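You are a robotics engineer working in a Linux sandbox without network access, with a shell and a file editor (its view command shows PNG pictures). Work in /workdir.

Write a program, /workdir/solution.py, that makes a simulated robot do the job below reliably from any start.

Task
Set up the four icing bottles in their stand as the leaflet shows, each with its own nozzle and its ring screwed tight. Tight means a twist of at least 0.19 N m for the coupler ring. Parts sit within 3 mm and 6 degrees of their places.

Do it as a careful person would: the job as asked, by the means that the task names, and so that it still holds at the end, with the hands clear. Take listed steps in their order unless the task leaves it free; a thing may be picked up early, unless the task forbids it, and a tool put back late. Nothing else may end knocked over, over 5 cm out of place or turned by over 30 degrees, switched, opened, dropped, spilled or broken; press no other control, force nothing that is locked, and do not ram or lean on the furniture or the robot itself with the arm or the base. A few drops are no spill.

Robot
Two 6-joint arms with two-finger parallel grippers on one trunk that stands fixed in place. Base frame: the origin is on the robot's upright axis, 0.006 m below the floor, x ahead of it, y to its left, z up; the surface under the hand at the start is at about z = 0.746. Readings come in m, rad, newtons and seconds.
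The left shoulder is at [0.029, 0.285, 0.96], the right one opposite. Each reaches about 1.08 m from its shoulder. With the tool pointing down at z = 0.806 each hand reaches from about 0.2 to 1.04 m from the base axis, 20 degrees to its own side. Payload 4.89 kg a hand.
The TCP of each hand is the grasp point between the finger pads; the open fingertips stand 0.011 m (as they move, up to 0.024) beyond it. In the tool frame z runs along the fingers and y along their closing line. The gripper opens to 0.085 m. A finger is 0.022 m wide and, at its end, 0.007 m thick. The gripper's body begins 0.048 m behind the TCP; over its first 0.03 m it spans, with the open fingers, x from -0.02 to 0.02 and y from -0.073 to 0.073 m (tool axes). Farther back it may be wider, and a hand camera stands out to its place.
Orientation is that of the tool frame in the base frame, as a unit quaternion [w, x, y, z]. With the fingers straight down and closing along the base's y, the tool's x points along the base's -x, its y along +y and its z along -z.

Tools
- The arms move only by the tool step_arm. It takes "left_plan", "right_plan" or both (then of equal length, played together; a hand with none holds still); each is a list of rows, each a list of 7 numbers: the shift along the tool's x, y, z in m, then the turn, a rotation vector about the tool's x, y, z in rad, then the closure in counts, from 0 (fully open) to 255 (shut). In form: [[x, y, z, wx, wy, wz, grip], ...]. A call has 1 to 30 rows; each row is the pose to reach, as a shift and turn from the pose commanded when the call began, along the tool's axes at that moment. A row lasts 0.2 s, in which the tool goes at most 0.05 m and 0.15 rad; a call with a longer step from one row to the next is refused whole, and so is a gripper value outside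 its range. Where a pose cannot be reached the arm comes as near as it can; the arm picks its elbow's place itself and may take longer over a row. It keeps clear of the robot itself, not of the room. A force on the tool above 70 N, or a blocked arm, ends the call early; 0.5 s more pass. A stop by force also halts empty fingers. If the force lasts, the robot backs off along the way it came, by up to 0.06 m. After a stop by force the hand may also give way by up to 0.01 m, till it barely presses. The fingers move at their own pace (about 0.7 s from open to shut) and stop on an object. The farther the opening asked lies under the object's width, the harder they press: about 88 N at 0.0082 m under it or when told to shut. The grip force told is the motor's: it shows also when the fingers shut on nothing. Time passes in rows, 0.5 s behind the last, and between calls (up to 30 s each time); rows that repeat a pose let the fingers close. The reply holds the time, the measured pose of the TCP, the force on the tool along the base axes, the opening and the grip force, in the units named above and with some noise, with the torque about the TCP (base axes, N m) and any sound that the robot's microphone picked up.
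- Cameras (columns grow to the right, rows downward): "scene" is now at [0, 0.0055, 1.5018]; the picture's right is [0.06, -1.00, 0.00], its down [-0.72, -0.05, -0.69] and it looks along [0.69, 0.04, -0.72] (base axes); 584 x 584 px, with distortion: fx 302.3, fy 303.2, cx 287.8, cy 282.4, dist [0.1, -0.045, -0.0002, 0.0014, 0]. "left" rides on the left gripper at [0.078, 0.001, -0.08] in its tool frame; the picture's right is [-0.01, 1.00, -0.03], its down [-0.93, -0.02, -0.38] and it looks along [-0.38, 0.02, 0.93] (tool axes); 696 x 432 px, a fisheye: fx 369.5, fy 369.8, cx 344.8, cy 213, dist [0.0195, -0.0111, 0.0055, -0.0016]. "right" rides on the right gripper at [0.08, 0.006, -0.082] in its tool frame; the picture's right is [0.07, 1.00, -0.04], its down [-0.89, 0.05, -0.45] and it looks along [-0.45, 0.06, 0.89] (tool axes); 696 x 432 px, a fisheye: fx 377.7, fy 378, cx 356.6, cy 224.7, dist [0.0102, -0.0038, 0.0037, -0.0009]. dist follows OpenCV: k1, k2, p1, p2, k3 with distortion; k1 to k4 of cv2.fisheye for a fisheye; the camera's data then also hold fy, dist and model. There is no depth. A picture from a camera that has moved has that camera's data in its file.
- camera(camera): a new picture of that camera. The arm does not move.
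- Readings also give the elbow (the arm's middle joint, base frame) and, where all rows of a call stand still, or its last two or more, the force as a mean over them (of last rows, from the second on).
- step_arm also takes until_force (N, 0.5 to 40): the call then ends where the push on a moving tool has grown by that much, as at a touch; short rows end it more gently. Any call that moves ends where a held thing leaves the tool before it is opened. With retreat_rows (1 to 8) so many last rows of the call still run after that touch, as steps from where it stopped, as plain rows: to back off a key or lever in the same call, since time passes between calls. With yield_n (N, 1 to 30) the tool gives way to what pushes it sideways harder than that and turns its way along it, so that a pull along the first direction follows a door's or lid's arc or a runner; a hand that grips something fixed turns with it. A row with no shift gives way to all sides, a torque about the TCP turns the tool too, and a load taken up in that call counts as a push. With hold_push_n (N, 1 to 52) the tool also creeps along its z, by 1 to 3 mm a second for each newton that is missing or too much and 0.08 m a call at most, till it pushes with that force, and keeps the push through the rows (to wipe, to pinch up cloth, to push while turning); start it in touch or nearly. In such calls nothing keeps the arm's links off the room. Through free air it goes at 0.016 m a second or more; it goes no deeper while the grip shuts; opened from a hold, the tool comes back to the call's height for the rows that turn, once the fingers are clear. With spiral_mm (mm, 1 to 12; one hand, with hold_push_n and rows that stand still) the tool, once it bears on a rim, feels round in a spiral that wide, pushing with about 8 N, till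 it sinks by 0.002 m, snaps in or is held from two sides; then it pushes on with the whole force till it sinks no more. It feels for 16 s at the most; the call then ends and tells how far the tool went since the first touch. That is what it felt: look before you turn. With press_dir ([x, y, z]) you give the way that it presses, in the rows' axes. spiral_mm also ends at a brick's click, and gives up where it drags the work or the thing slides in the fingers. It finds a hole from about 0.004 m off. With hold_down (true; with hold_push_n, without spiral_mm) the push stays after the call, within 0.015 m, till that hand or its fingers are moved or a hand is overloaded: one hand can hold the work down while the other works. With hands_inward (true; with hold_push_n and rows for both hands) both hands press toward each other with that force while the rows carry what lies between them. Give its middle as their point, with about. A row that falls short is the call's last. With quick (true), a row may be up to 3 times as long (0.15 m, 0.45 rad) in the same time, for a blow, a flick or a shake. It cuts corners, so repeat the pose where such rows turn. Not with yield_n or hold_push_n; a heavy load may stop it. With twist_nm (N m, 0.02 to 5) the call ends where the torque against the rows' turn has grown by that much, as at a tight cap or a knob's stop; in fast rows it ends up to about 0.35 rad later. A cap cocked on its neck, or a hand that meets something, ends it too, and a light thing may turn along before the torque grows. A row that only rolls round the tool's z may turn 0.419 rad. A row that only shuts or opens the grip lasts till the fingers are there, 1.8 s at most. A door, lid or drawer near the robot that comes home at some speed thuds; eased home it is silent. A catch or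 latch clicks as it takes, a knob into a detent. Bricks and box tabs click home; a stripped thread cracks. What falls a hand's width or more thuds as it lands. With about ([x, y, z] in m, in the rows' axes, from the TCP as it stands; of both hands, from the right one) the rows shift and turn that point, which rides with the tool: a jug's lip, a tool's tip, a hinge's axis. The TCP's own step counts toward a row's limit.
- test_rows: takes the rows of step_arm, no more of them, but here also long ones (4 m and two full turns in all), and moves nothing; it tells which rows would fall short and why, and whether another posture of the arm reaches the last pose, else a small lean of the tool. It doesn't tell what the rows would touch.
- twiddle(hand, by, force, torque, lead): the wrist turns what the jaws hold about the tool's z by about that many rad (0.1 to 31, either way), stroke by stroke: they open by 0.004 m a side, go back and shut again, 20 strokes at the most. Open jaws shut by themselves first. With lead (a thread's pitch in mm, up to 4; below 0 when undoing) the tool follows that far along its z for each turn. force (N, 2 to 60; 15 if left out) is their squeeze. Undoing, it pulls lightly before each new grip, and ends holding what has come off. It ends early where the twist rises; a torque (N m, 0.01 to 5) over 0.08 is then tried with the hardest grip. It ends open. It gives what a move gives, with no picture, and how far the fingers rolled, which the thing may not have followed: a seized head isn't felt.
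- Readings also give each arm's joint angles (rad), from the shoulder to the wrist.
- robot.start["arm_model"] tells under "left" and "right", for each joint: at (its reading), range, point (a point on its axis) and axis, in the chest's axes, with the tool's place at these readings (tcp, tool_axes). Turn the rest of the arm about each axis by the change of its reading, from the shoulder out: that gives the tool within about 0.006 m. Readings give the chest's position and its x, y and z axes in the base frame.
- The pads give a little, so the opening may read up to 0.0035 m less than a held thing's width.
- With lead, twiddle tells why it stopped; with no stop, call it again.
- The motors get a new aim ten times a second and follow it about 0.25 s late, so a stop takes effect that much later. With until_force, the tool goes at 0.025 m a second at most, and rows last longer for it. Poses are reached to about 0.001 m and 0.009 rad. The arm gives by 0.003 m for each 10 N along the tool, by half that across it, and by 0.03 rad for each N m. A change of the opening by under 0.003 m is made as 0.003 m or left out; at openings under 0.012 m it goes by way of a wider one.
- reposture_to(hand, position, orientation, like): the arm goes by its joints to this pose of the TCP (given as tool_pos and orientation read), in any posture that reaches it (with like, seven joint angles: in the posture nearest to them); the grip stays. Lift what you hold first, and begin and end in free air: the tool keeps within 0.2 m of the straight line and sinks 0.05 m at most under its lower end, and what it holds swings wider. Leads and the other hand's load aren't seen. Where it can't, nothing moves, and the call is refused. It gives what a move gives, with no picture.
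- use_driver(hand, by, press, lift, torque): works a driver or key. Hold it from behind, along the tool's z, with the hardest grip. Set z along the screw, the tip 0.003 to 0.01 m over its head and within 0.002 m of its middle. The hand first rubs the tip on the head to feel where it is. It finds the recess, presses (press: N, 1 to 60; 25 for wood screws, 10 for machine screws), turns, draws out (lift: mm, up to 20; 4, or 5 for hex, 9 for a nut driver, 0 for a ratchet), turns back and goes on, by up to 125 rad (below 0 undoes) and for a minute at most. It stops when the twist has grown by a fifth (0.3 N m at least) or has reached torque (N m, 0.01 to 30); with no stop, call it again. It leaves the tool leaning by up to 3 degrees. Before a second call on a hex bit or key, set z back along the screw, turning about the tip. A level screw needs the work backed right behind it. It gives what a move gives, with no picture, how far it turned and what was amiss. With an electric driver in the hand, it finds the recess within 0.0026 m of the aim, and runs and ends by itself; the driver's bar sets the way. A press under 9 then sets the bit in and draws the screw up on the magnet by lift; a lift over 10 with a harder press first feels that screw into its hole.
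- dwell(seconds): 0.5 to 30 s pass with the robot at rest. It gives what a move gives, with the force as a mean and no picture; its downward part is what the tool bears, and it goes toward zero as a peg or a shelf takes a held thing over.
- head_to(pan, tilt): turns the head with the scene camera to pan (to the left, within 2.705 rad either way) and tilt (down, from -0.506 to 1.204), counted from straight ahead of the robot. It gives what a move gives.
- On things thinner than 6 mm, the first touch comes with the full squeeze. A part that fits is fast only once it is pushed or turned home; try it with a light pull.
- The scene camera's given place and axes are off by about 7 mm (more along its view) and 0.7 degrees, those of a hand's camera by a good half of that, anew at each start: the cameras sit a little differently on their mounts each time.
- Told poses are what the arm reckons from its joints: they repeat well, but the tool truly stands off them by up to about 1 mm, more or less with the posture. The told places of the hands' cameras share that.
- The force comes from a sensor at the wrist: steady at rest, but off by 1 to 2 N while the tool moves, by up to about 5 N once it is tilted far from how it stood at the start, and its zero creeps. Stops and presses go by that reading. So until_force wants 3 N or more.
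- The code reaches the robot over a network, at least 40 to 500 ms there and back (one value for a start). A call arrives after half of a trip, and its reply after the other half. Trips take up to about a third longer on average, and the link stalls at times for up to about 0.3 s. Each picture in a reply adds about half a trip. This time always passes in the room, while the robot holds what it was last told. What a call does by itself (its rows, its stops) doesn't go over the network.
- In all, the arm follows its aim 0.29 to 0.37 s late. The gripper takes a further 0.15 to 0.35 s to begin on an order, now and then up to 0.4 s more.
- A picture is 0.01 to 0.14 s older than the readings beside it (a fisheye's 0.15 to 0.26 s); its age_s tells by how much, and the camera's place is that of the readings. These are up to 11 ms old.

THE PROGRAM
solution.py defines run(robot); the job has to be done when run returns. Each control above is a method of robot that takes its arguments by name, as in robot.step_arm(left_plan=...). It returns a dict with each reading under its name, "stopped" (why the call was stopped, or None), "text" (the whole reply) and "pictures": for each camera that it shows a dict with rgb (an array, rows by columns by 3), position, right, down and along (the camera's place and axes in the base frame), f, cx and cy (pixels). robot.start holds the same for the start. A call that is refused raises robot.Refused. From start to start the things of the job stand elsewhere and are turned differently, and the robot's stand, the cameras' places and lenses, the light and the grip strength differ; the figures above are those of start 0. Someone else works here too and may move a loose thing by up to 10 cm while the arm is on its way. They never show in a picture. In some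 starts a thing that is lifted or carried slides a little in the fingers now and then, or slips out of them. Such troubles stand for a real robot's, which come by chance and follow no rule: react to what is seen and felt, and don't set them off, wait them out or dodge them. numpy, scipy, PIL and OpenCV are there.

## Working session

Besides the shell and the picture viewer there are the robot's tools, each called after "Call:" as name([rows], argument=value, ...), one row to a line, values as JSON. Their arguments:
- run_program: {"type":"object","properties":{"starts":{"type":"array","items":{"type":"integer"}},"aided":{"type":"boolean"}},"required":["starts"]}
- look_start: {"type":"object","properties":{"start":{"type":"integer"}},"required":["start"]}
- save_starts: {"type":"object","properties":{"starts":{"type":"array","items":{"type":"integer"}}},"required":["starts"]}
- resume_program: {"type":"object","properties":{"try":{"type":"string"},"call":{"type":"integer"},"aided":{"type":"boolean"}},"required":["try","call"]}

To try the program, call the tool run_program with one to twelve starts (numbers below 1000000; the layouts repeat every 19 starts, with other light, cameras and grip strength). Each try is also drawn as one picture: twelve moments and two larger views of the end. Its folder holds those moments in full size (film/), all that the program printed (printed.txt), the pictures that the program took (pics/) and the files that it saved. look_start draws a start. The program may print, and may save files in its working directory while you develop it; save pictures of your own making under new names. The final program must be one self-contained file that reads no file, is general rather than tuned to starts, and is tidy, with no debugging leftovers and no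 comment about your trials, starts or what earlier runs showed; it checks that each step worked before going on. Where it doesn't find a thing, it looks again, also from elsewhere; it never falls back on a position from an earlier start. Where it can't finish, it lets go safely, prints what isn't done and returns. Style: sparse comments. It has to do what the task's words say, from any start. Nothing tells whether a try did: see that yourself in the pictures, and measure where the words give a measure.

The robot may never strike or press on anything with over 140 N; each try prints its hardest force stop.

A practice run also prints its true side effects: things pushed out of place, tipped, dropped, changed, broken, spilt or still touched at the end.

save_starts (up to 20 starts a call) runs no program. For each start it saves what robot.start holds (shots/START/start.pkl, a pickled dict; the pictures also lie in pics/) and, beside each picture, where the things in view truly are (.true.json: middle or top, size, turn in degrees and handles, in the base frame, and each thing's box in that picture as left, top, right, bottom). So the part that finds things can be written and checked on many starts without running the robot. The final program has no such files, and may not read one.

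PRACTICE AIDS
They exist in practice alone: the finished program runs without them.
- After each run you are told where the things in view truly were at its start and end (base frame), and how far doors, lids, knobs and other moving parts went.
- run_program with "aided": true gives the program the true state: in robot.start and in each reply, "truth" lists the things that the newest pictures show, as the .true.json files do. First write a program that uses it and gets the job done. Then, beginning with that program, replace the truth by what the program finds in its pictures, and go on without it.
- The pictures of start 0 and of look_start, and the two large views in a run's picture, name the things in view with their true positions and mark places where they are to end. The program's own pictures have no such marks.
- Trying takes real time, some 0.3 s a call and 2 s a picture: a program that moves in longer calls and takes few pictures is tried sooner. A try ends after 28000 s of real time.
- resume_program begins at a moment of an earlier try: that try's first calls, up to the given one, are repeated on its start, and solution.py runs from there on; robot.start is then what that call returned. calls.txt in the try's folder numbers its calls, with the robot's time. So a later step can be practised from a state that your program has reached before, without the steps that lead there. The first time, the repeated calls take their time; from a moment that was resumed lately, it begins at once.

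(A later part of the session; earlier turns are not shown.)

```bash
cd /workdir && cat dev/p1_core.py dev/p6_arm.py
```

```text
"""Sets up four icing bottles: bottles into the stand, nozzles on, rings screwed tight."""
import itertools
from collections import Counter, namedtuple
from contextlib import suppress
from functools import cached_property

import cv2
import numpy as np
from scipy.optimize import linear_sum_assignment
from scipy.spatial.transform import Rotation

UP = np.array([0.0, 0.0, 1.0])
DOWN = np.diag([-1.0, 1.0, -1.0])


def vec(*values):
    return np.array(values, float)


def norm(v):
    return np.linalg.norm(v, axis=-1)


def unit(v):
    return v / np.maximum(norm(v), 1e-12)[..., None]


def turn(rotvec):
    return cv2.Rodrigues(np.asarray(rotvec, float))[0]


def rotvec(R):
    return Rotation.from_matrix(R).as_rotvec()


def yawed(angle):
    return turn(UP * angle)


def heading(v):
    return np.arctan2(v[1], v[0])


def level(angle):
    return vec(np.cos(angle), np.sin(angle), 0)


def wrap(angle, period=2 * np.pi):
    return (angle + period / 2) % period - period / 2


def between(a, b):
    return np.arctan2(norm(np.cross(a, b)), a @ b)


def swing(a, b):
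    """The shortest rotation that takes direction a to direction b."""
    cross = np.cross(a, b)
    if norm(cross) < 1e-9:
        return np.eye(3) if a @ b > 0 else turn(np.pi * frame_along(a)[:, 0])
    return turn(unit(cross) * between(a, b))


def frame_along(axis):
    x = unit(np.cross(np.eye(3)[np.argmin(np.abs(axis))], axis))
    return np.stack([x, np.cross(axis, x), axis], 1)


def grid(xs, ys, step):
    return vec(*itertools.product(*(np.arange(low, high + step / 2, step) for low, high in (xs, ys)), [0]))


class Pose:
    def __init__(self, p, R):
        self.p, self.R = np.array(p, float), np.array(R, float)

    def __matmul__(self, other):
        return Pose(self.p + self.R @ other.p, self.R @ other.R)

    def inverse(self):
        return Pose(-self.R.T @ self.p, self.R.T)

    def place(self, points):
        return self.p + points @ self.R.T

    def local(self, points):
        return (points - self.p) @ self.R

    def shifted(self, by):
        return Pose(self.p + by, self.R)

    def spun(self, angle):
        return Pose(self.p, self.R @ yawed(angle))

    def backed(self, distance):
        return self.shifted(-distance * self.axis)

    @property
    def axis(self):
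        return self.R[:, 2]

    @property
    def yaw(self):
        return heading(self.R[:, 0])

    @property
    def tilt(self):
        return between(self.axis, UP)


class View:
    """A picture and its camera. `mount` is the camera's shared correction: shift and turn in its own axes."""

    def __init__(self, picture, mount, white=200.0):
        self.rgb = np.ascontiguousarray(picture["rgb"])
        self.image = cv2.GaussianBlur(self.rgb.astype(np.float32), (0, 0), 0.8)
        self.size = vec(self.rgb.shape[1], self.rgb.shape[0])
        self.told_eye = np.array(picture["position"], float)
        u, _, vt = np.linalg.svd(np.stack([picture[k] for k in ("right", "down", "along")], 1))
        self.told_axes = u @ vt
        self.f = vec(picture["f"], picture.get("fy", picture["f"]))
        self.c = vec(picture["cx"], picture["cy"])
        self.dist = np.array(picture.get("dist", np.zeros(5)), float)
        self.fisheye = picture.get("model") == "fisheye"
        self.mount, self.white = mount, white
        self.free = np.ones(self.rgb.shape[:2], np.uint8)

    def block(self, points, margin):
        hull = cv2.convexHull(np.round(self.project(points)).astype(np.int32))
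        cv2.fillConvexPoly(self.free, hull, 0)
        cv2.polylines(self.free, [hull], True, 0, 2 * margin + 1)

    def block_balls(self, balls):
        rays = self.rays(np.stack(np.meshgrid(*map(np.arange, self.size)), -1))
        for toward, radius in zip(balls[:, :3] - self.eye, balls[:, 3]):
            self.free[rays @ toward > np.sqrt(max(toward @ toward - radius ** 2, 0))] = 0

    @property
    def eye(self):
        return self.told_eye + self.told_axes @ self.mount[:3]

    @property
    def axes(self):
        return self.told_axes @ turn(self.mount[3:])

    def project(self, points):
        q = (points - self.eye) @ self.axes
        x, y, z = q[..., 0], q[..., 1], q[..., 2]
        k = self.dist
        if self.fisheye:
            r = np.maximum(np.hypot(x, y), 1e-9)
            t = np.minimum(np.arctan2(r, z), 1.5)
            t2 = t * t
            scale = t * (1 + t2 * (k[0] + t2 * (k[1] + t2 * (k[2] + t2 * k[3])))) / r
            x, y = x * scale, y * scale
        else:
            x, y = x / np.maximum(z, 1e-3), y / np.maximum(z, 1e-3)
            r2 = np.minimum(x * x + y * y, 2.5)
            scale = 1 + r2 * (k[0] + r2 * (k[1] + r2 * k[4]))
            x, y = (x * scale + 2 * k[2] * x * y + k[3] * (r2 + 2 * x * x),
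                    y * scale + k[2] * (r2 + 2 * y * y) + 2 * k[3] * x * y)
        return np.stack([x, y], -1) * self.f + self.c

    def rays(self, pixels):
        m = (np.asarray(pixels, float) - self.c) / self.f
        k = self.dist
        r = np.maximum(norm(m), 1e-9)
        t = r.copy()
        for _ in range(8):
            t2 = t * t
            if self.fisheye:
                t = r / (1 + t2 * (k[0] + t2 * (k[1] + t2 * (k[2] + t2 * k[3]))))
            else:
                t2 = np.minimum(t2, 2.5)
                t = r / (1 + t2 * (k[0] + t2 * (k[1] + t2 * k[4])))
        if not self.fisheye:
            t = np.arctan(t)
        return np.concatenate([m * (np.sin(t) / r)[..., None], np.cos(t)[..., None]], -1) @ self.axes.T

    def on_plane(self, pixels, z):
        d = self.rays(pixels)
        return self.eye + d * ((z - self.eye[2]) / np.minimum(d[..., 2], -1e-3))[..., None]

    def shows(self, pixels, margin=3):
        inside = np.all((pixels >= margin) & (pixels <= self.size - 1 - margin), -1)
        u = np.clip(pixels, 0, self.size - 1).astype(int)
        return inside & (self.free[u[..., 1], u[..., 0]] > 0)

    def sample(self, pixels, image=None):
        image = self.image if image is None else image
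        flat = np.asarray(pixels, np.float32).reshape(-1, 2)
        padded = np.zeros((-(-max(len(flat), 1) // 1024) * 1024, 2), np.float32)
        padded[:len(flat)] = flat
        out = cv2.remap(image, padded.reshape(-1, 1024, 2), None, cv2.INTER_LINEAR, borderMode=cv2.BORDER_REPLICATE)
        return out.reshape(len(padded), -1)[:len(flat)].reshape(np.shape(pixels)[:-1] + image.shape[2:])

    @cached_property
    def edges(self):
        """For each of eight directions, how clearly an edge with that normal lies near each pixel."""
        smooth = cv2.GaussianBlur(np.log(self.image + 30), (0, 0), 0.8)
        g = cv2.Sobel(smooth, -1, 1, 0) + 1j * cv2.Sobel(smooth, -1, 0, 1)
        tensor = cv2.GaussianBlur((g * g).mean(-1).view(np.float32).reshape(*g.shape[:2], 2), (0, 0), 0.8)
        size, angle = np.sqrt(norm(tensor)) / 8, np.arctan2(tensor[..., 1], tensor[..., 0]) / 2
        clear = np.clip((size - 0.004) / 0.014, 0, 1) * (size > 0.6 * cv2.dilate(size, np.ones((5, 5))))
        spread = cv2.getStructuringElement(cv2.MORPH_ELLIPSE, (5, 5))
        maps = [cv2.GaussianBlur(cv2.dilate(clear * np.cos(angle - k * np.pi / 8) ** 8, spread), (0, 0), 1) for k in range(8)]
        return np.where(self.free[..., None] > 0, np.stack(maps, -1), 0.3).astype(np.float32)


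# The arms

UPPER_ARM, FOREARM, WRIST_SIDE, WRIST_LINK, HAND_LENGTH = 0.425, 0.392, 0.134, 0.1, 0.242
ARM_RADII = (0.05, 0.055, 0.055, 0.06, 0.07) + (0.07, 0.065, 0.06, 0.06, 0.06, 0.06, 0.07, 0.08) + (0.08,) * 6
ROLL_LIMIT, BEND_LIMIT = 2.95, 4.65
TRUNK = vec(0, 0, 0.4), vec(0.165, 0.5, 0.425)
OPEN, SQUEEZE = 0.085, 0.0045


class Stuck(Exception):
    """A step cannot be done."""


class Missing(Stuck):
    """A part cannot be found."""


def fingertip(opening):
    """How far the fingertips stand beyond the TCP."""
    return np.sqrt(0.0575 ** 2 - (opening / 2 - 0.0057) ** 2) - 0.033


def counts(opening):
    return float(np.interp(opening, (0, 0.0083, 0.0182, 0.0323, 0.0452, 0.0584, 0.0723, 0.085),
                           (255, 230, 200, 160, 120, 80, 40, 0)))


def finger_parts(opening):
    """Pad and linkage of the finger on +y, as balls (x, y, z, radius) in the tool's axes."""
    y, z = opening * 500, fingertip(opening) * 1000
    rim = [(0, 0), (3.5, 0), (7, 0), (7, 3), (10, 6)] + [(13.5, d) for d in (6, 10, 14, 19, 25, 31)] \
        + [(0, d) for d in (4, 9, 15, 22, 30, 37)]
    pad = [(x, y + out, z - back, 0) for x in np.linspace(-11, 11, 7) for out, back in rim]
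    links = [(x, *at, 7) for x in (-12.5, 0, 12.5) for at in np.linspace((y + 7.5, z - 44.5), (13, -77), 6)]
    links += [(x, y + 17, z - 49, 7) for x in (-7, 7)]
    links += [(x, *at, 8) for x in (-10, 10) for at in np.linspace((y + 25, z - 53), (62, -72 - y / 3), 5)]
    return vec(*pad) / 1000, vec(*links) / 1000


PALM = vec(*[(x, y, -58, 10) for x in (-8, 8) for y in (-12, 0, 12)], (0, 25, -80, 19), (0, -25, -80, 19),
           (0, 0, -118, 38), (0, 0, -150, 38), (0, 0, -190, 42), (0, 0, -242, 45), (0, 0, -270, 45), (52, 0, -115, 12),
           *[(-45, y, z, 15) for y in (-7, 7) for z in (-94, -113)]) / 1000


class Posture:
    """How an arm stands for a pose of its tool."""

    def __init__(self, arm, tool):
        centre = tool.p - HAND_LENGTH * tool.axis - arm.base
        self.bearing = heading(centre) + arm.sign * np.arcsin(min(1, WRIST_SIDE / norm(centre[:2])))
        M = yawed(-self.bearing) @ tool.R @ DOWN
        self.pitch, self.lean = np.arctan2(M[0, 2], M[2, 2]), -np.arcsin(np.clip(M[1, 2], -1, 1))
        self.roll = np.arctan2(M[1, 0], M[1, 1])
        out, side = level(self.bearing), arm.sign * level(self.bearing + np.pi / 2)
        link = np.cos(self.pitch) * out - np.sin(self.pitch) * UP
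        wrist = centre - WRIST_LINK * link + WRIST_SIDE * side
        self.span = np.hypot(wrist @ out, wrist[2])
        lift = np.arctan2(wrist[2], wrist @ out) + np.arccos(np.clip(
            (UPPER_ARM ** 2 + self.span ** 2 - FOREARM ** 2) / (2 * UPPER_ARM * self.span), -1, 1))
        elbow = UPPER_ARM * (np.cos(lift) * out + np.sin(lift) * UP)
        self.forearm = arm.base + np.linspace(wrist, elbow, 8)
        joints = [centre - k * link for k in (0.04, 0.08, 0.11)] + [wrist - 0.065 * side, wrist - 0.02 * side]
        upper_arm = arm.base - WRIST_SIDE * side + np.linspace(elbow, 0, 6)
        self.balls = np.c_[np.vstack([arm.base + np.array(joints), self.forearm, upper_arm]), ARM_RADII]
        bend = np.pi - np.arctan2((wrist - elbow) @ out, (elbow - wrist)[2]) - self.pitch
        self.possible = (0.24 < self.span < UPPER_ARM + FOREARM - 0.008 and abs(self.roll) < ROLL_LIMIT and bend < BEND_LIMIT
                         and -1.2 < arm.sign * self.lean < 0.97 and -1.75 < self.pitch < 1.3 and centre @ out > 0.2)

    @property
    def angles(self):
        return vec(self.bearing, self.pitch, self.lean, self.roll)

    @property
    def strain(self):
        return (max(0, self.span - 0.78) / 0.03) ** 2 + (max(0, abs(self.lean) - 0.8) / 0.4) ** 2 \
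            + (max(0, abs(self.roll) - 1.6) / 1.5) ** 2


def from_angles(bearing, pitch, lean, roll):
    return yawed(bearing) @ turn([0, pitch, 0]) @ turn([lean, 0, 0]) @ yawed(roll) @ DOWN


def eased(length, step):
    """Fractions of a move, row by row, with a soft start and end."""
    n = int(np.ceil(length / step))
    speeds = np.r_[0.35, 0.7, np.ones(n - 2), 0.7, 0.35] if n > 2 else np.r_[0.5, np.ones(max(n - 1, 0)), 0.5]
    return np.cumsum(speeds) / speeds.sum()


class Link:
    """The robot and its latest readings."""

    def __init__(self, robot):
        self.robot, self.state = robot, dict(robot.start)

    def call(self, name, **arguments):
        try:
            reply = getattr(self.robot, name)(**arguments)
        except self.robot.Refused as refusal:
            raise Stuck(f"{name} was refused: {refusal}") from refusal
        self.state.update(reply)
        log_text(reply)
        return reply


class Arm:
    def __init__(self, link, side):
        self.link, self.side, self.sign = link, side, 1 if side == "left" else -1
        self.base = vec(*link.state["arm_model"][side]["point"][0]) + link.state["chest position"]
        self.mount, self.white = np.zeros(6), 200.0
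        view = View(link.state["pictures"][side], self.mount)
        self.told_camera = self.tool.inverse() @ Pose(view.eye, view.axes)
        self.asked = OPEN
        self.load = self.held = None

    def reading(self, name):
        return np.array(self.link.state[f"{self.side}_{name}"], float)

    @property
    def tool(self):
        return Pose(self.reading("tool_pos"), Rotation.from_quat(np.roll(self.reading("orientation"), -1)).as_matrix())

    @property
    def opening(self):
        return float(np.clip(self.reading("grip_width"), 0, OPEN))

    @property
    def gripping(self):
        return self.opening > self.asked + 0.0012 and self.reading("finger_force") > 5

    @property
    def camera(self):
        return self.told_camera @ Pose(self.mount[:3], turn(self.mount[3:]))

    def hand_balls(self, opening):
        finger = np.vstack(finger_parts(opening))
        return np.vstack([finger, finger * (1, -1, 1, 1), PALM, [*self.camera.backed(0.014).p, 0.023]])

    def bulk(self, tool):
        """The whole arm as a few large balls."""
        hand = self.hand_balls(OPEN)
        hand = np.vstack([hand[hand[:, 3] > 0.011], [(0, y, -0.025, 0.045) for y in (-0.04, 0.04)]])
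        return np.vstack([Posture(self, tool).balls, np.c_[tool.place(hand[:, :3]), hand[:, 3]]])

    def picture(self):
        """A picture of the hand's camera, with what the fingers hide marked."""
        view = View(self.link.call("camera", camera=self.side)["pictures"][self.side], self.mount, self.white)
        view.tool = Pose(view.told_eye, view.told_axes) @ self.told_camera.inverse()
        for balls, mirror in itertools.product(finger_parts(self.opening), (1, -1)):
            points = np.vstack([balls[:, :3] + balls[:, 3:] * d for d in np.vstack([np.eye(3), -np.eye(3)])])
            view.block(view.tool.place(points * (1, mirror, 1)), 5 if self.mount.any() else 22)
        return view

    def check_load(self):
        if self.load and not self.gripping:
            part, self.load = self.load, None
            part.lose(self.tool.p)
            raise Stuck(f"{part} slipped out of the fingers")

    def follow(self, poses, **options):
        """Takes the tool through these poses, a row each; returns why it stopped, if it did."""
        while poses:
            start, rows = self.tool, []
            for pose in poses[:30]:
                step = start.inverse() @ pose
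                if norm(rotvec(step.R)) > 2.8:
                    break
                rows.append([*map(float, step.p), *map(float, rotvec(step.R)), counts(self.asked)])
            last, poses = poses[len(rows) - 1], poses[len(rows):]
            stopped = self.link.call("step_arm", **{f"{self.side}_plan": rows}, **options)["stopped"]
            self.check_load()
            if stopped:
                return stopped
            if norm(last.p - self.tool.p) > 0.008 or norm(rotvec(last.R.T @ self.tool.R)) > 0.06:
                return "it fell short"
        return None

    def line(self, goal, step=0.03, rest=1, **options):
        """A straight move, for short ways and small turns."""
        start = self.tool
        spin = rotvec(start.R.T @ goal.R)
        parts = eased(max(norm(goal.p - start.p), norm(spin) * step / 0.08), step)
        return self.follow([Pose(start.p + s * (goal.p - start.p), start.R @ turn(s * spin)) for s in parts]
                           + [goal] * rest, **options)

    def settle(self, goal, **options):
        if norm(goal.p - self.tool.p) > 0.0003 or norm(rotvec(self.tool.R.T @ goal.R)) > 0.004:
            return self.line(goal, **options)
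        return None

    def feel_in(self):
        """Presses the load down and feels round till it sinks."""
        rows = [[0, 0, 0, 0, 0, 0, counts(self.asked)]] * 3
        self.link.call("step_arm", **{f"{self.side}_plan": rows}, hold_push_n=6, spiral_mm=self.load.feel,
                       press_dir=[float(c) for c in -self.tool.R[2]])
        log("feel", self.link.state["stopped"], self.tool.p, self.link.state["text"].split("head pan")[-1])
        self.check_load()

    def grip(self, opening):
        self.asked = opening
        self.link.call("step_arm", **{f"{self.side}_plan": [[0, 0, 0, 0, 0, 0, counts(opening)]] * 2})
```

```bash
cd /workdir && cat dev/p7_world.py dev/p8_plan.py
```

```text
# What is known of the table, and the ways through it

class World:
    def __init__(self, arms):
        self.arms, self.table = arms, TABLE_GUESS
        self.stand = self.pan = self.leaflet = self.wall = None
        self.parts, self.scenes, self.mishaps = [], [], []
        self.unknown_below = 0.14
        self.doubt = 0.035

    def distance(self, points, skip=()):
        """Distance from each point to the nearest thing."""
        d = points[:, 2] - self.table - self.unknown_below
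        q = self.wall.local(points)
        d = np.minimum(d, -q[:, 1] - self.doubt)
        d = np.minimum(d, prism_distance(q[:, 1] + TABLE_WIDTH + 0.02, q[:, 2], -1, 0.09))
        d = np.minimum(d, box_distance(points, *TRUNK))
        q = self.leaflet.local(points)
        d = np.minimum(d, 0.2 - q[:, 0])
        face = np.maximum(0.437 * q[:, 2] - 0.899 * q[:, 0], np.abs(q[:, 1]) - 0.21)
        d = np.minimum(d, np.maximum(face, q[:, 2] - 0.27) - self.doubt)
        low = np.flatnonzero(points[:, 2] < self.table + 0.3)
        points, near = points[low], d[low]
        if self.stand not in skip:
            near = np.minimum(near, box_distance(self.stand.local(points), (0, 0, -0.02), (0.15, 0.05, 0.02)))
        if self.pan is not None:
            q = self.pan.local(points)
            z, edge = q[:, 2] + PAN_RIM, box_distance(q[:, :2], 0, PAN_HALF - 0.012) - 0.012
            peg = norm(q[:, None, :2] - PEGS).min(1) - 0.0075
            for sideways, top in ((edge, PAN_FLOOR), (np.abs(edge + 0.003) - 0.003, PAN_RIM), (peg, PEG_TOP),
                                  (box_distance(q[:, :2], MAT_AT, MAT_HALF), PAN_RIM)):
                near = np.minimum(near, prism_distance(sideways, z, -1, top))
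        for part in self.parts:
            if part.pose is not None and part not in skip:
                close = norm(points - part.middle) < 0.2
                near[close] = np.minimum(near[close], part.distance(points[close]))
        d[low] = near
        return d

    def floor(self, points):
        """Height of whatever level surface lies under each point."""
        z = np.full(points.shape[:-1], self.table)
        if self.pan is not None:
            x, y, _ = np.moveaxis(self.pan.local(points), -1, 0)
            z = z + np.where(within(x, y, MAT_AT, MAT_HALF), PAN_RIM, PAN_FLOOR * within(x, y, (0, 0), PAN_HALF))
        x, y, _ = np.moveaxis(self.stand.local(points), -1, 0)
        return np.where(within(x, y, (0, 0), (0.15, 0.05)), self.stand.p[2], z)

    def on_table(self, points, margin):
        across = self.wall.local(points)[:, 1]
        return (across < -margin) & (across > margin - TABLE_WIDTH) & (self.leaflet.local(points)[:, 0] < 0.2 - margin)

    def ground(self, points):
        """Points at every height at which a part may rest there."""
        points = points[self.on_table(points, 0.01)]
        points[:, 2] = self.floor(points) + 0.001
        uneven = box_distance(self.pan.local(points)[:, :2], 0, PAN_HALF) < 0.02
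        return np.vstack([points[~uneven]] + [points[uneven] * (1, 1, 0) + (self.table + z) * UP
                                              for z in (0.002, 0.008, PAN_RIM)])

    def free_spots(self, part):
        """A few places on the bare table with room round them, near the middle between the arms."""
        spots = grid((0.42, 0.8), (-0.35, 0.35), 0.02) + self.table * UP
        round_about = np.vstack([r * leanings((90, 12)) for r in (0.02, 0.045, 0.07)]) + 0.01 * UP
        room = self.distance((spots[:, None] + round_about).reshape(-1, 3), (part,)).reshape(len(spots), -1).min(1)
        spots, found = spots[(room > 0.009) & self.plain(spots)], []
        while len(spots) and len(found) < 4:
            found.append(spots[(norm(spots[:, :2] - (0.55, 0)) + 0.5 * norm(spots - part.middle)).argmin()])
            spots = spots[norm(spots - found[-1]) > 0.1]
        return found

    def plain(self, spots):
        """Where the head's last picture shows no edge of anything nearby."""
        scene = self.scenes[-1]
        pixels = scene.project(spots[:, None] + grid((-0.03, 0.03), (-0.03, 0.03), 0.01))
        return scene.sample(pixels, scene.edges.max(-1)).max(1) < 0.5

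    def move_stand(self, stand):
        change = stand @ self.stand.inverse()
        for part in self.parts:
            if part.seated:
                part.pose = change @ part.pose
        self.stand = stand

    def hider(self, *seen):
        """A test of which points are hidden from an eye by the stand or by parts other than these."""
        def hidden(points, eye):
            out = box_distance(self.stand.local(points), (0, 0, -0.021), (0.15, 0.05, 0.02)) < 0
            for part in self.parts:
                if part.pose is not None and part not in seen:
                    behind = norm(np.cross(unit(points - eye), part.middle - eye)) < 0.6 * part.shape.height + 0.012
                    if behind.any():
                        out[behind] |= part.hides(points[behind], eye)
            return out

        return hidden

    def rest(self, arm):
        y = min(0.45, self.wall.place(vec(-0.25, -0.27, 0))[1]) if arm.side == "left" else -0.55
        return Pose([0.42, y, self.table + 0.27], DOWN)

    def gaps(self, arm, tools, opening, skip=(), load=None, alone=False):
        """Least gap to anything at each pose of the tool, -1 where it is out of reach; alone: the other arm rests."""
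        hand = arm.hand_balls(opening)
        bulk = hand[hand[:, 3] > 0.011]
        # Fingertips may come close to things; the rest of the arm keeps further off.
        hand[:, 3] += np.where(hand[:, 3] > 0.011, 0.005, 0)
        if load is not None:
            hand = np.vstack([hand, load])
        other = next(a for a in self.arms if a is not arm)
        others = other.bulk(self.rest(other) if alone else other.tool)
        gaps = np.full(len(tools), -1.0)
        postures = [(i, Posture(arm, tool)) for i, tool in enumerate(tools)]
        postures = [(i, posture) for i, posture in postures if posture.possible]
        for first in range(0, len(postures), 100):
            batch = postures[first:first + 100]
            balls = np.array([np.vstack([np.c_[tools[i].place(hand[:, :3]), hand[:, 3]], p.balls + (0, 0, 0, 0.01)])
                              for i, p in batch])
            least = (self.distance(balls[..., :3].reshape(-1, 3), skip).reshape(len(batch), -1) - balls[..., 3]).min(1)
            for (i, posture), own, gap in zip(batch, balls, least):
                own = own[own[:, 3] > 0.012]
                apart = (norm(own[:, None, :3] - others[:, :3]) - own[:, 3:] - others[:, 3]).min() - 0.02
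                front = own[:len(bulk)][bulk[:, 2] > -0.16]
                folded = (norm(front[:, None, :3] - posture.forearm) - front[:, 3:]).min() - 0.055
                gaps[i] = min(gap, apart, max(folded, 0.03) if folded > 0 else folded)
        return gaps

    def route(self, arm, goal, opening):
        """Rows of a clear way to the goal, as low as will do, or None."""
        start = arm.tool
        first, last = Posture(arm, start).angles, Posture(arm, goal).angles
        load, skip = None, (arm.load,)
        if arm.load:
            load = np.pad(arm.held.place(arm.load.shape.surface), ((0, 0), (0, 1)))
        ends = self.gaps(arm, [start, goal], opening, skip, load)
        ends[0] = ends[0] if ends[0] > -1 else 0.01
        pace = 0.75 if arm.load else 1.0

        def leg(a, b, s0, s1):
            spin = np.abs(last - first) * (s1 - s0)
            length = max(norm(b - a), (np.hypot(spin[1] + spin[3], spin[2]) + spin[0]) * 0.045 / 0.14)
            if length < 0.001:
                return []
            return [Pose(a + s * (b - a), from_angles(*(first + (s0 + s * (s1 - s0)) * (last - first))))
                    for s in eased(length, 0.045 * pace)]

        def via(p, height, inward):
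            return vec(*(p - inward * unit(p - arm.base))[:2], max(p[2], height))

        low, high = sorted((start.p[2], goal.p[2]))
        options = [(low, 0)] + [(high + rise, inward) for rise in (0, 0.03, 0.06, 0.1, 0.15, 0.22)
                                for inward in (0, 0.04, 0.1)]
        best = -np.inf, None
        for height, inward in options:
            a, b = via(start.p, height, inward), via(goal.p, height, inward)
            rows = leg(start.p, a, 0, 0) + leg(a, b, 0, 1) + leg(b, goal.p, 1, 1) + [goal]
            halves = [Pose((u.p + v.p) / 2, u.R @ turn(rotvec(u.R.T @ v.R) / 2)) for u, v in zip([start] + rows, rows)]
            way = np.array([pose.p for pose in rows + halves])
            need = np.minimum(0.022, np.minimum(ends[0] + 0.2 * norm(way - start.p), ends[1] + 0.2 * norm(way - goal.p)))
            spare = (self.gaps(arm, rows + halves, opening, skip, load) - need).min()
            if spare > -0.003:
                return rows
            best = max(best, (spare, rows), key=lambda option: option[0])
        return best[1] if best[0] > -0.01 else None

    def viewpoints(self, arm, target, distance, tilts):
        """Clear poses of the tool from which its camera looks at the target, from as near the distance as may be."""
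        turns = [yawed(bearing) @ turn([0, -tilt, 0]) @ DOWN
                 for tilt in tilts for bearing in np.radians(np.arange(-180, 180, 30))]
        found = []
        for more in (0, 0.03, 0.07):
            tools = [Pose(target - R @ (arm.camera.p + (distance + more) * arm.camera.axis), R) for R in turns]
            clear = self.gaps(arm, tools, OPEN) > 0.015
            found += [tool for tool, ok in zip(tools, clear) if ok and Posture(arm, tool).strain < 1]
            turns = [R for R, ok in zip(turns, clear) if not ok]
        return found

    def coverage(self, arm, points, wanted, distance):
        """Poses of the tool that between them show each point from so many clearly different sides."""
        targets = [points.mean(0)]
        while norm(points[:, None] - targets).min(1).max() > 0.11:
            far = points[norm(points[:, None] - targets).min(1).argmax()]
            targets.append(far + 0.05 * unit(targets[0] - far))
        tools = [tool for target in targets for tool in self.viewpoints(arm, target, distance, (-0.1, 0.25))]
        if not tools:
            return []
        cameras = [tool @ arm.camera for tool in tools]
        x, y, z = np.moveaxis([camera.local(points) for camera in cameras], -1, 0)
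        lines = np.array([camera.p - points for camera in cameras])
        worth = (np.abs(x) < z) * (y > -0.55 * z) * (y < 0.25 * z) * np.clip(2.2 - norm(lines) / distance, 0, 1)
        need, novelty, chosen = np.full(len(points), float(wanted)), np.ones(worth.shape), []
        while len(chosen) < 12:
            gain = np.minimum(worth * novelty, need)
            best = (gain * (0.3 + need / wanted)).sum(1).argmax()
            if chosen and gain[best].mean() < 0.12:
                break
            need -= gain[best]
            apart = np.clip(norm(unit(lines) - unit(lines[best])) / 0.5, 0, 1)
            novelty = np.minimum(novelty, np.where(worth[best] > 0, apart, 1))
            chosen.append(tools[best])
        return chosen


# Choosing a hand and a grasp

RETREAT, STROKE, STROKE_ROWS = 0.06, 0.9, 30
Grasp = namedtuple("Grasp", "pose width cost lean")
Plan = namedtuple("Plan", "cost arm grasp width opening spin goal")


def grasps(part):
    """Poses of the tool in the part's axes. A level hand has no room at the stand, so its load goes in with a lean."""
    bottle = isinstance(part, Bottle)
    angles = (15, 30, 45, 60, 75, 90) + (() if bottle else (120, 135) if isinstance(part, Ring) else (82, 105))
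    for degrees in (0, *angles, *np.negative(angles)):
        slant, side = np.radians(abs(degrees)), np.sign(degrees)
        R = turn([0, side * slant, 0]) @ DOWN
        lean = side * np.radians(78 - abs(degrees)) if isinstance(part, Nozzle) and 78 < abs(degrees) <= 90 else 0
        holds = [(0.072 - 0.011 * min(slant, 1), 0.012, 0)] if bottle else \
            [(0.01, 0.0055, 0), (0.014, 0.0055, 1), (0.0177, 0.0055, 2)] + [(0.01, 0.0035, 1.5)] * int(slant > 1)
        for height, depth, cost in holds:
            # On a low part the pads' lowest corner stays 7 mm under the place where they touch.
            if not bottle and degrees == 0:
                depth = 0.007
            margin = 0.011 if bottle or degrees == 0 else (0.007 - depth * abs(np.cos(slant))) / np.sin(slant)
            width = 2 * part.shape.radius_at(height - 0.005) if isinstance(part, Nozzle) else part.width
            touch = vec(side * (margin - 0.011), 0, fingertip(width) - depth)
            yield Grasp(Pose(height * UP - R @ touch, R), width, cost + 4 * abs(lean), lean)
    if isinstance(part, Nozzle):
        for side in (1, -1):
            R, length = turn([side * np.pi / 2, 0, 0]), part.shape.height
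            yield Grasp(Pose(length / 2 * UP - R[:, 2] * (fingertip(length) - 0.001), R), length, 4, 0)


def awkwardness(arm, tools):
    costs = np.full(len(tools), np.inf)
    for i, tool in enumerate(tools):
        posture = tool.axis[2] < 0.05 and Posture(arm, tool)
        if posture and posture.possible:
            costs[i] = (np.pi - tool.tilt) ** 2 + posture.strain
    return costs


def passage_costs(world, arm, part, tools, width, opening, rise):
    """How awkward it is to reach each pose with open fingers, close them and lift by rise; inf where it won't do."""
    costs = awkwardness(arm, tools)
    for failed in world.mishaps:
        unlike = [np.abs(np.abs(failed.R.T @ tool.R) - np.eye(3)).max() / 0.4 + norm(failed.p - tool.p) / 0.15 for tool in tools]
        costs += 3 * np.exp(-np.square(unlike))
    checks = [(width, 0, 0), (opening, 0, 0), (opening, 0.004, 0), (opening, 0.012, 0), (opening, 0.027, 0),
              (opening, part.hover, 0), (width, 0, rise / 2), (width, 0, rise)]
    for span, back, up in checks:
        left = np.flatnonzero(np.isfinite(costs))
        if len(left):
            gaps = world.gaps(arm, [tools[i].backed(back).shifted(up * UP) for i in left], span, (part,), alone=True)
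            costs[left] += np.where(gaps > 0.0003, 0.002 / (np.abs(gaps) + 0.001), np.inf)
    return costs


def leaning(part, goal, lean):
    return goal @ Pose(part.shape.radius * abs(lean) * UP, turn([0, lean, 0])) if goal.tilt < 0.1 else goal


def plan_move(world, part, goals, favoured):
    """The easiest way to take a part to one of these poses, or None."""
    spins = np.radians(np.arange(0, 360, 90 if isinstance(part, Bottle) else 10))
    lowest = np.cross(part.pose.axis, UP) @ part.pose.R
    if not isinstance(part, Bottle) and norm(lowest) > 0.01:
        spins = spins + heading(lowest)
    options, plans = [], []
    for grasp, arm in itertools.product(grasps(part), world.arms):
        picks = [part.pose.spun(spin) @ grasp.pose for spin in spins]
        places = [leaning(part, goal, grasp.lean) @ grasp.pose for goal in goals]
        extra = grasp.cost + 1.5 * (arm is not favoured)
        least = extra + awkwardness(arm, picks).min() + min((np.pi - tool.tilt) ** 2 for tool in places)
        options += [(least + more, extra + more, grasp, arm, picks, places, slack) for slack, more in ((0.013, 0), (0.007, 1.2))]
    for least, extra, grasp, arm, picks, places, slack in sorted(options, key=lambda option: option[0]):
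        if len(plans) == 10 or least >= min([np.inf] + [plan.cost for plan in plans]):
            break
        pick_costs = extra + passage_costs(world, arm, part, picks, grasp.width, grasp.width + slack, 0.03)
        if np.isinf(pick_costs.min()):
            continue
        place_costs = passage_costs(world, arm, part, places, grasp.width, grasp.width + 0.012, part.clearing)
        turning = norm(np.array([Posture(arm, tool).angles for tool in picks])[:, None]
                       - [Posture(arm, tool).angles for tool in places])
        costs = pick_costs[:, None] + place_costs + 0.1 * turning
        i, j = np.unravel_index(costs.argmin(), costs.shape)
        if np.isfinite(costs[i, j]):
            plans.append(Plan(costs[i, j], arm, grasp.pose, grasp.width, grasp.width + slack, spins[i],
                              leaning(part, goals[j], grasp.lean)))
    return min(plans, key=lambda plan: plan.cost, default=None)


def landings(world, part, tilts):
    """Poses in which the part may be set down on the bare table."""
    turns = [yawed(a) @ turn([0, np.radians(tilt), 0]) for tilt in tilts for a in np.radians(np.arange(0, 360, 30))]
    found = [Pose(spot - (part.shape.surface @ R[2]).min() * UP, R) for spot in world.free_spots(part) for R in turns]
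    if not found:
        raise Stuck(f"there is no room for {part}")
    return found


def plan_relay(world, part, favoured):
    """A move to the bare table, upright if it can be, for a part that cannot go straight to its place."""
    return (plan_move(world, part, landings(world, part, (0,)), favoured)
            or plan_move(world, part, landings(world, part, (part.lying,)), favoured))


def plan_landing(world, arm):
    goals = landings(world, arm.load, (0, arm.load.lying))
    costs = passage_costs(world, arm, arm.load, [goal @ arm.held.inverse() for goal in goals],
                          arm.opening, arm.opening + 0.012, arm.load.clearing)
    if not np.isfinite(costs).any():
        raise Stuck(f"there is no room for {arm.load}")
    return goals[(costs + [goal.tilt for goal in goals]).argmin()]


def plan_turning(world, ring, favoured):
    """The easiest way to take a seated ring from straight above."""
    grasp, width, *_ = next(grasps(ring))
    spins, plans = np.radians(np.arange(0, 360, 15)), []
    for arm in world.arms:
        tools = [ring.pose.spun(spin) @ grasp for spin in spins]
        costs = passage_costs(world, arm, ring, tools, width, width + 0.013, RETREAT + 0.01) + (arm is not favoured)
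        costs += sum(awkwardness(arm, [tool.spun(k * STROKE / 3) for tool in tools]) for k in (1, 2, 3)) / 3
        costs += [0.2 * norm(rotvec(arm.tool.R.T @ tool.R)) for tool in tools]
        plans.append(Plan(costs.min(), arm, grasp, width, width + 0.013, spins[costs.argmin()], None))
    best = min(plans, key=lambda plan: plan.cost)
    return best if np.isfinite(best.cost) else None
```

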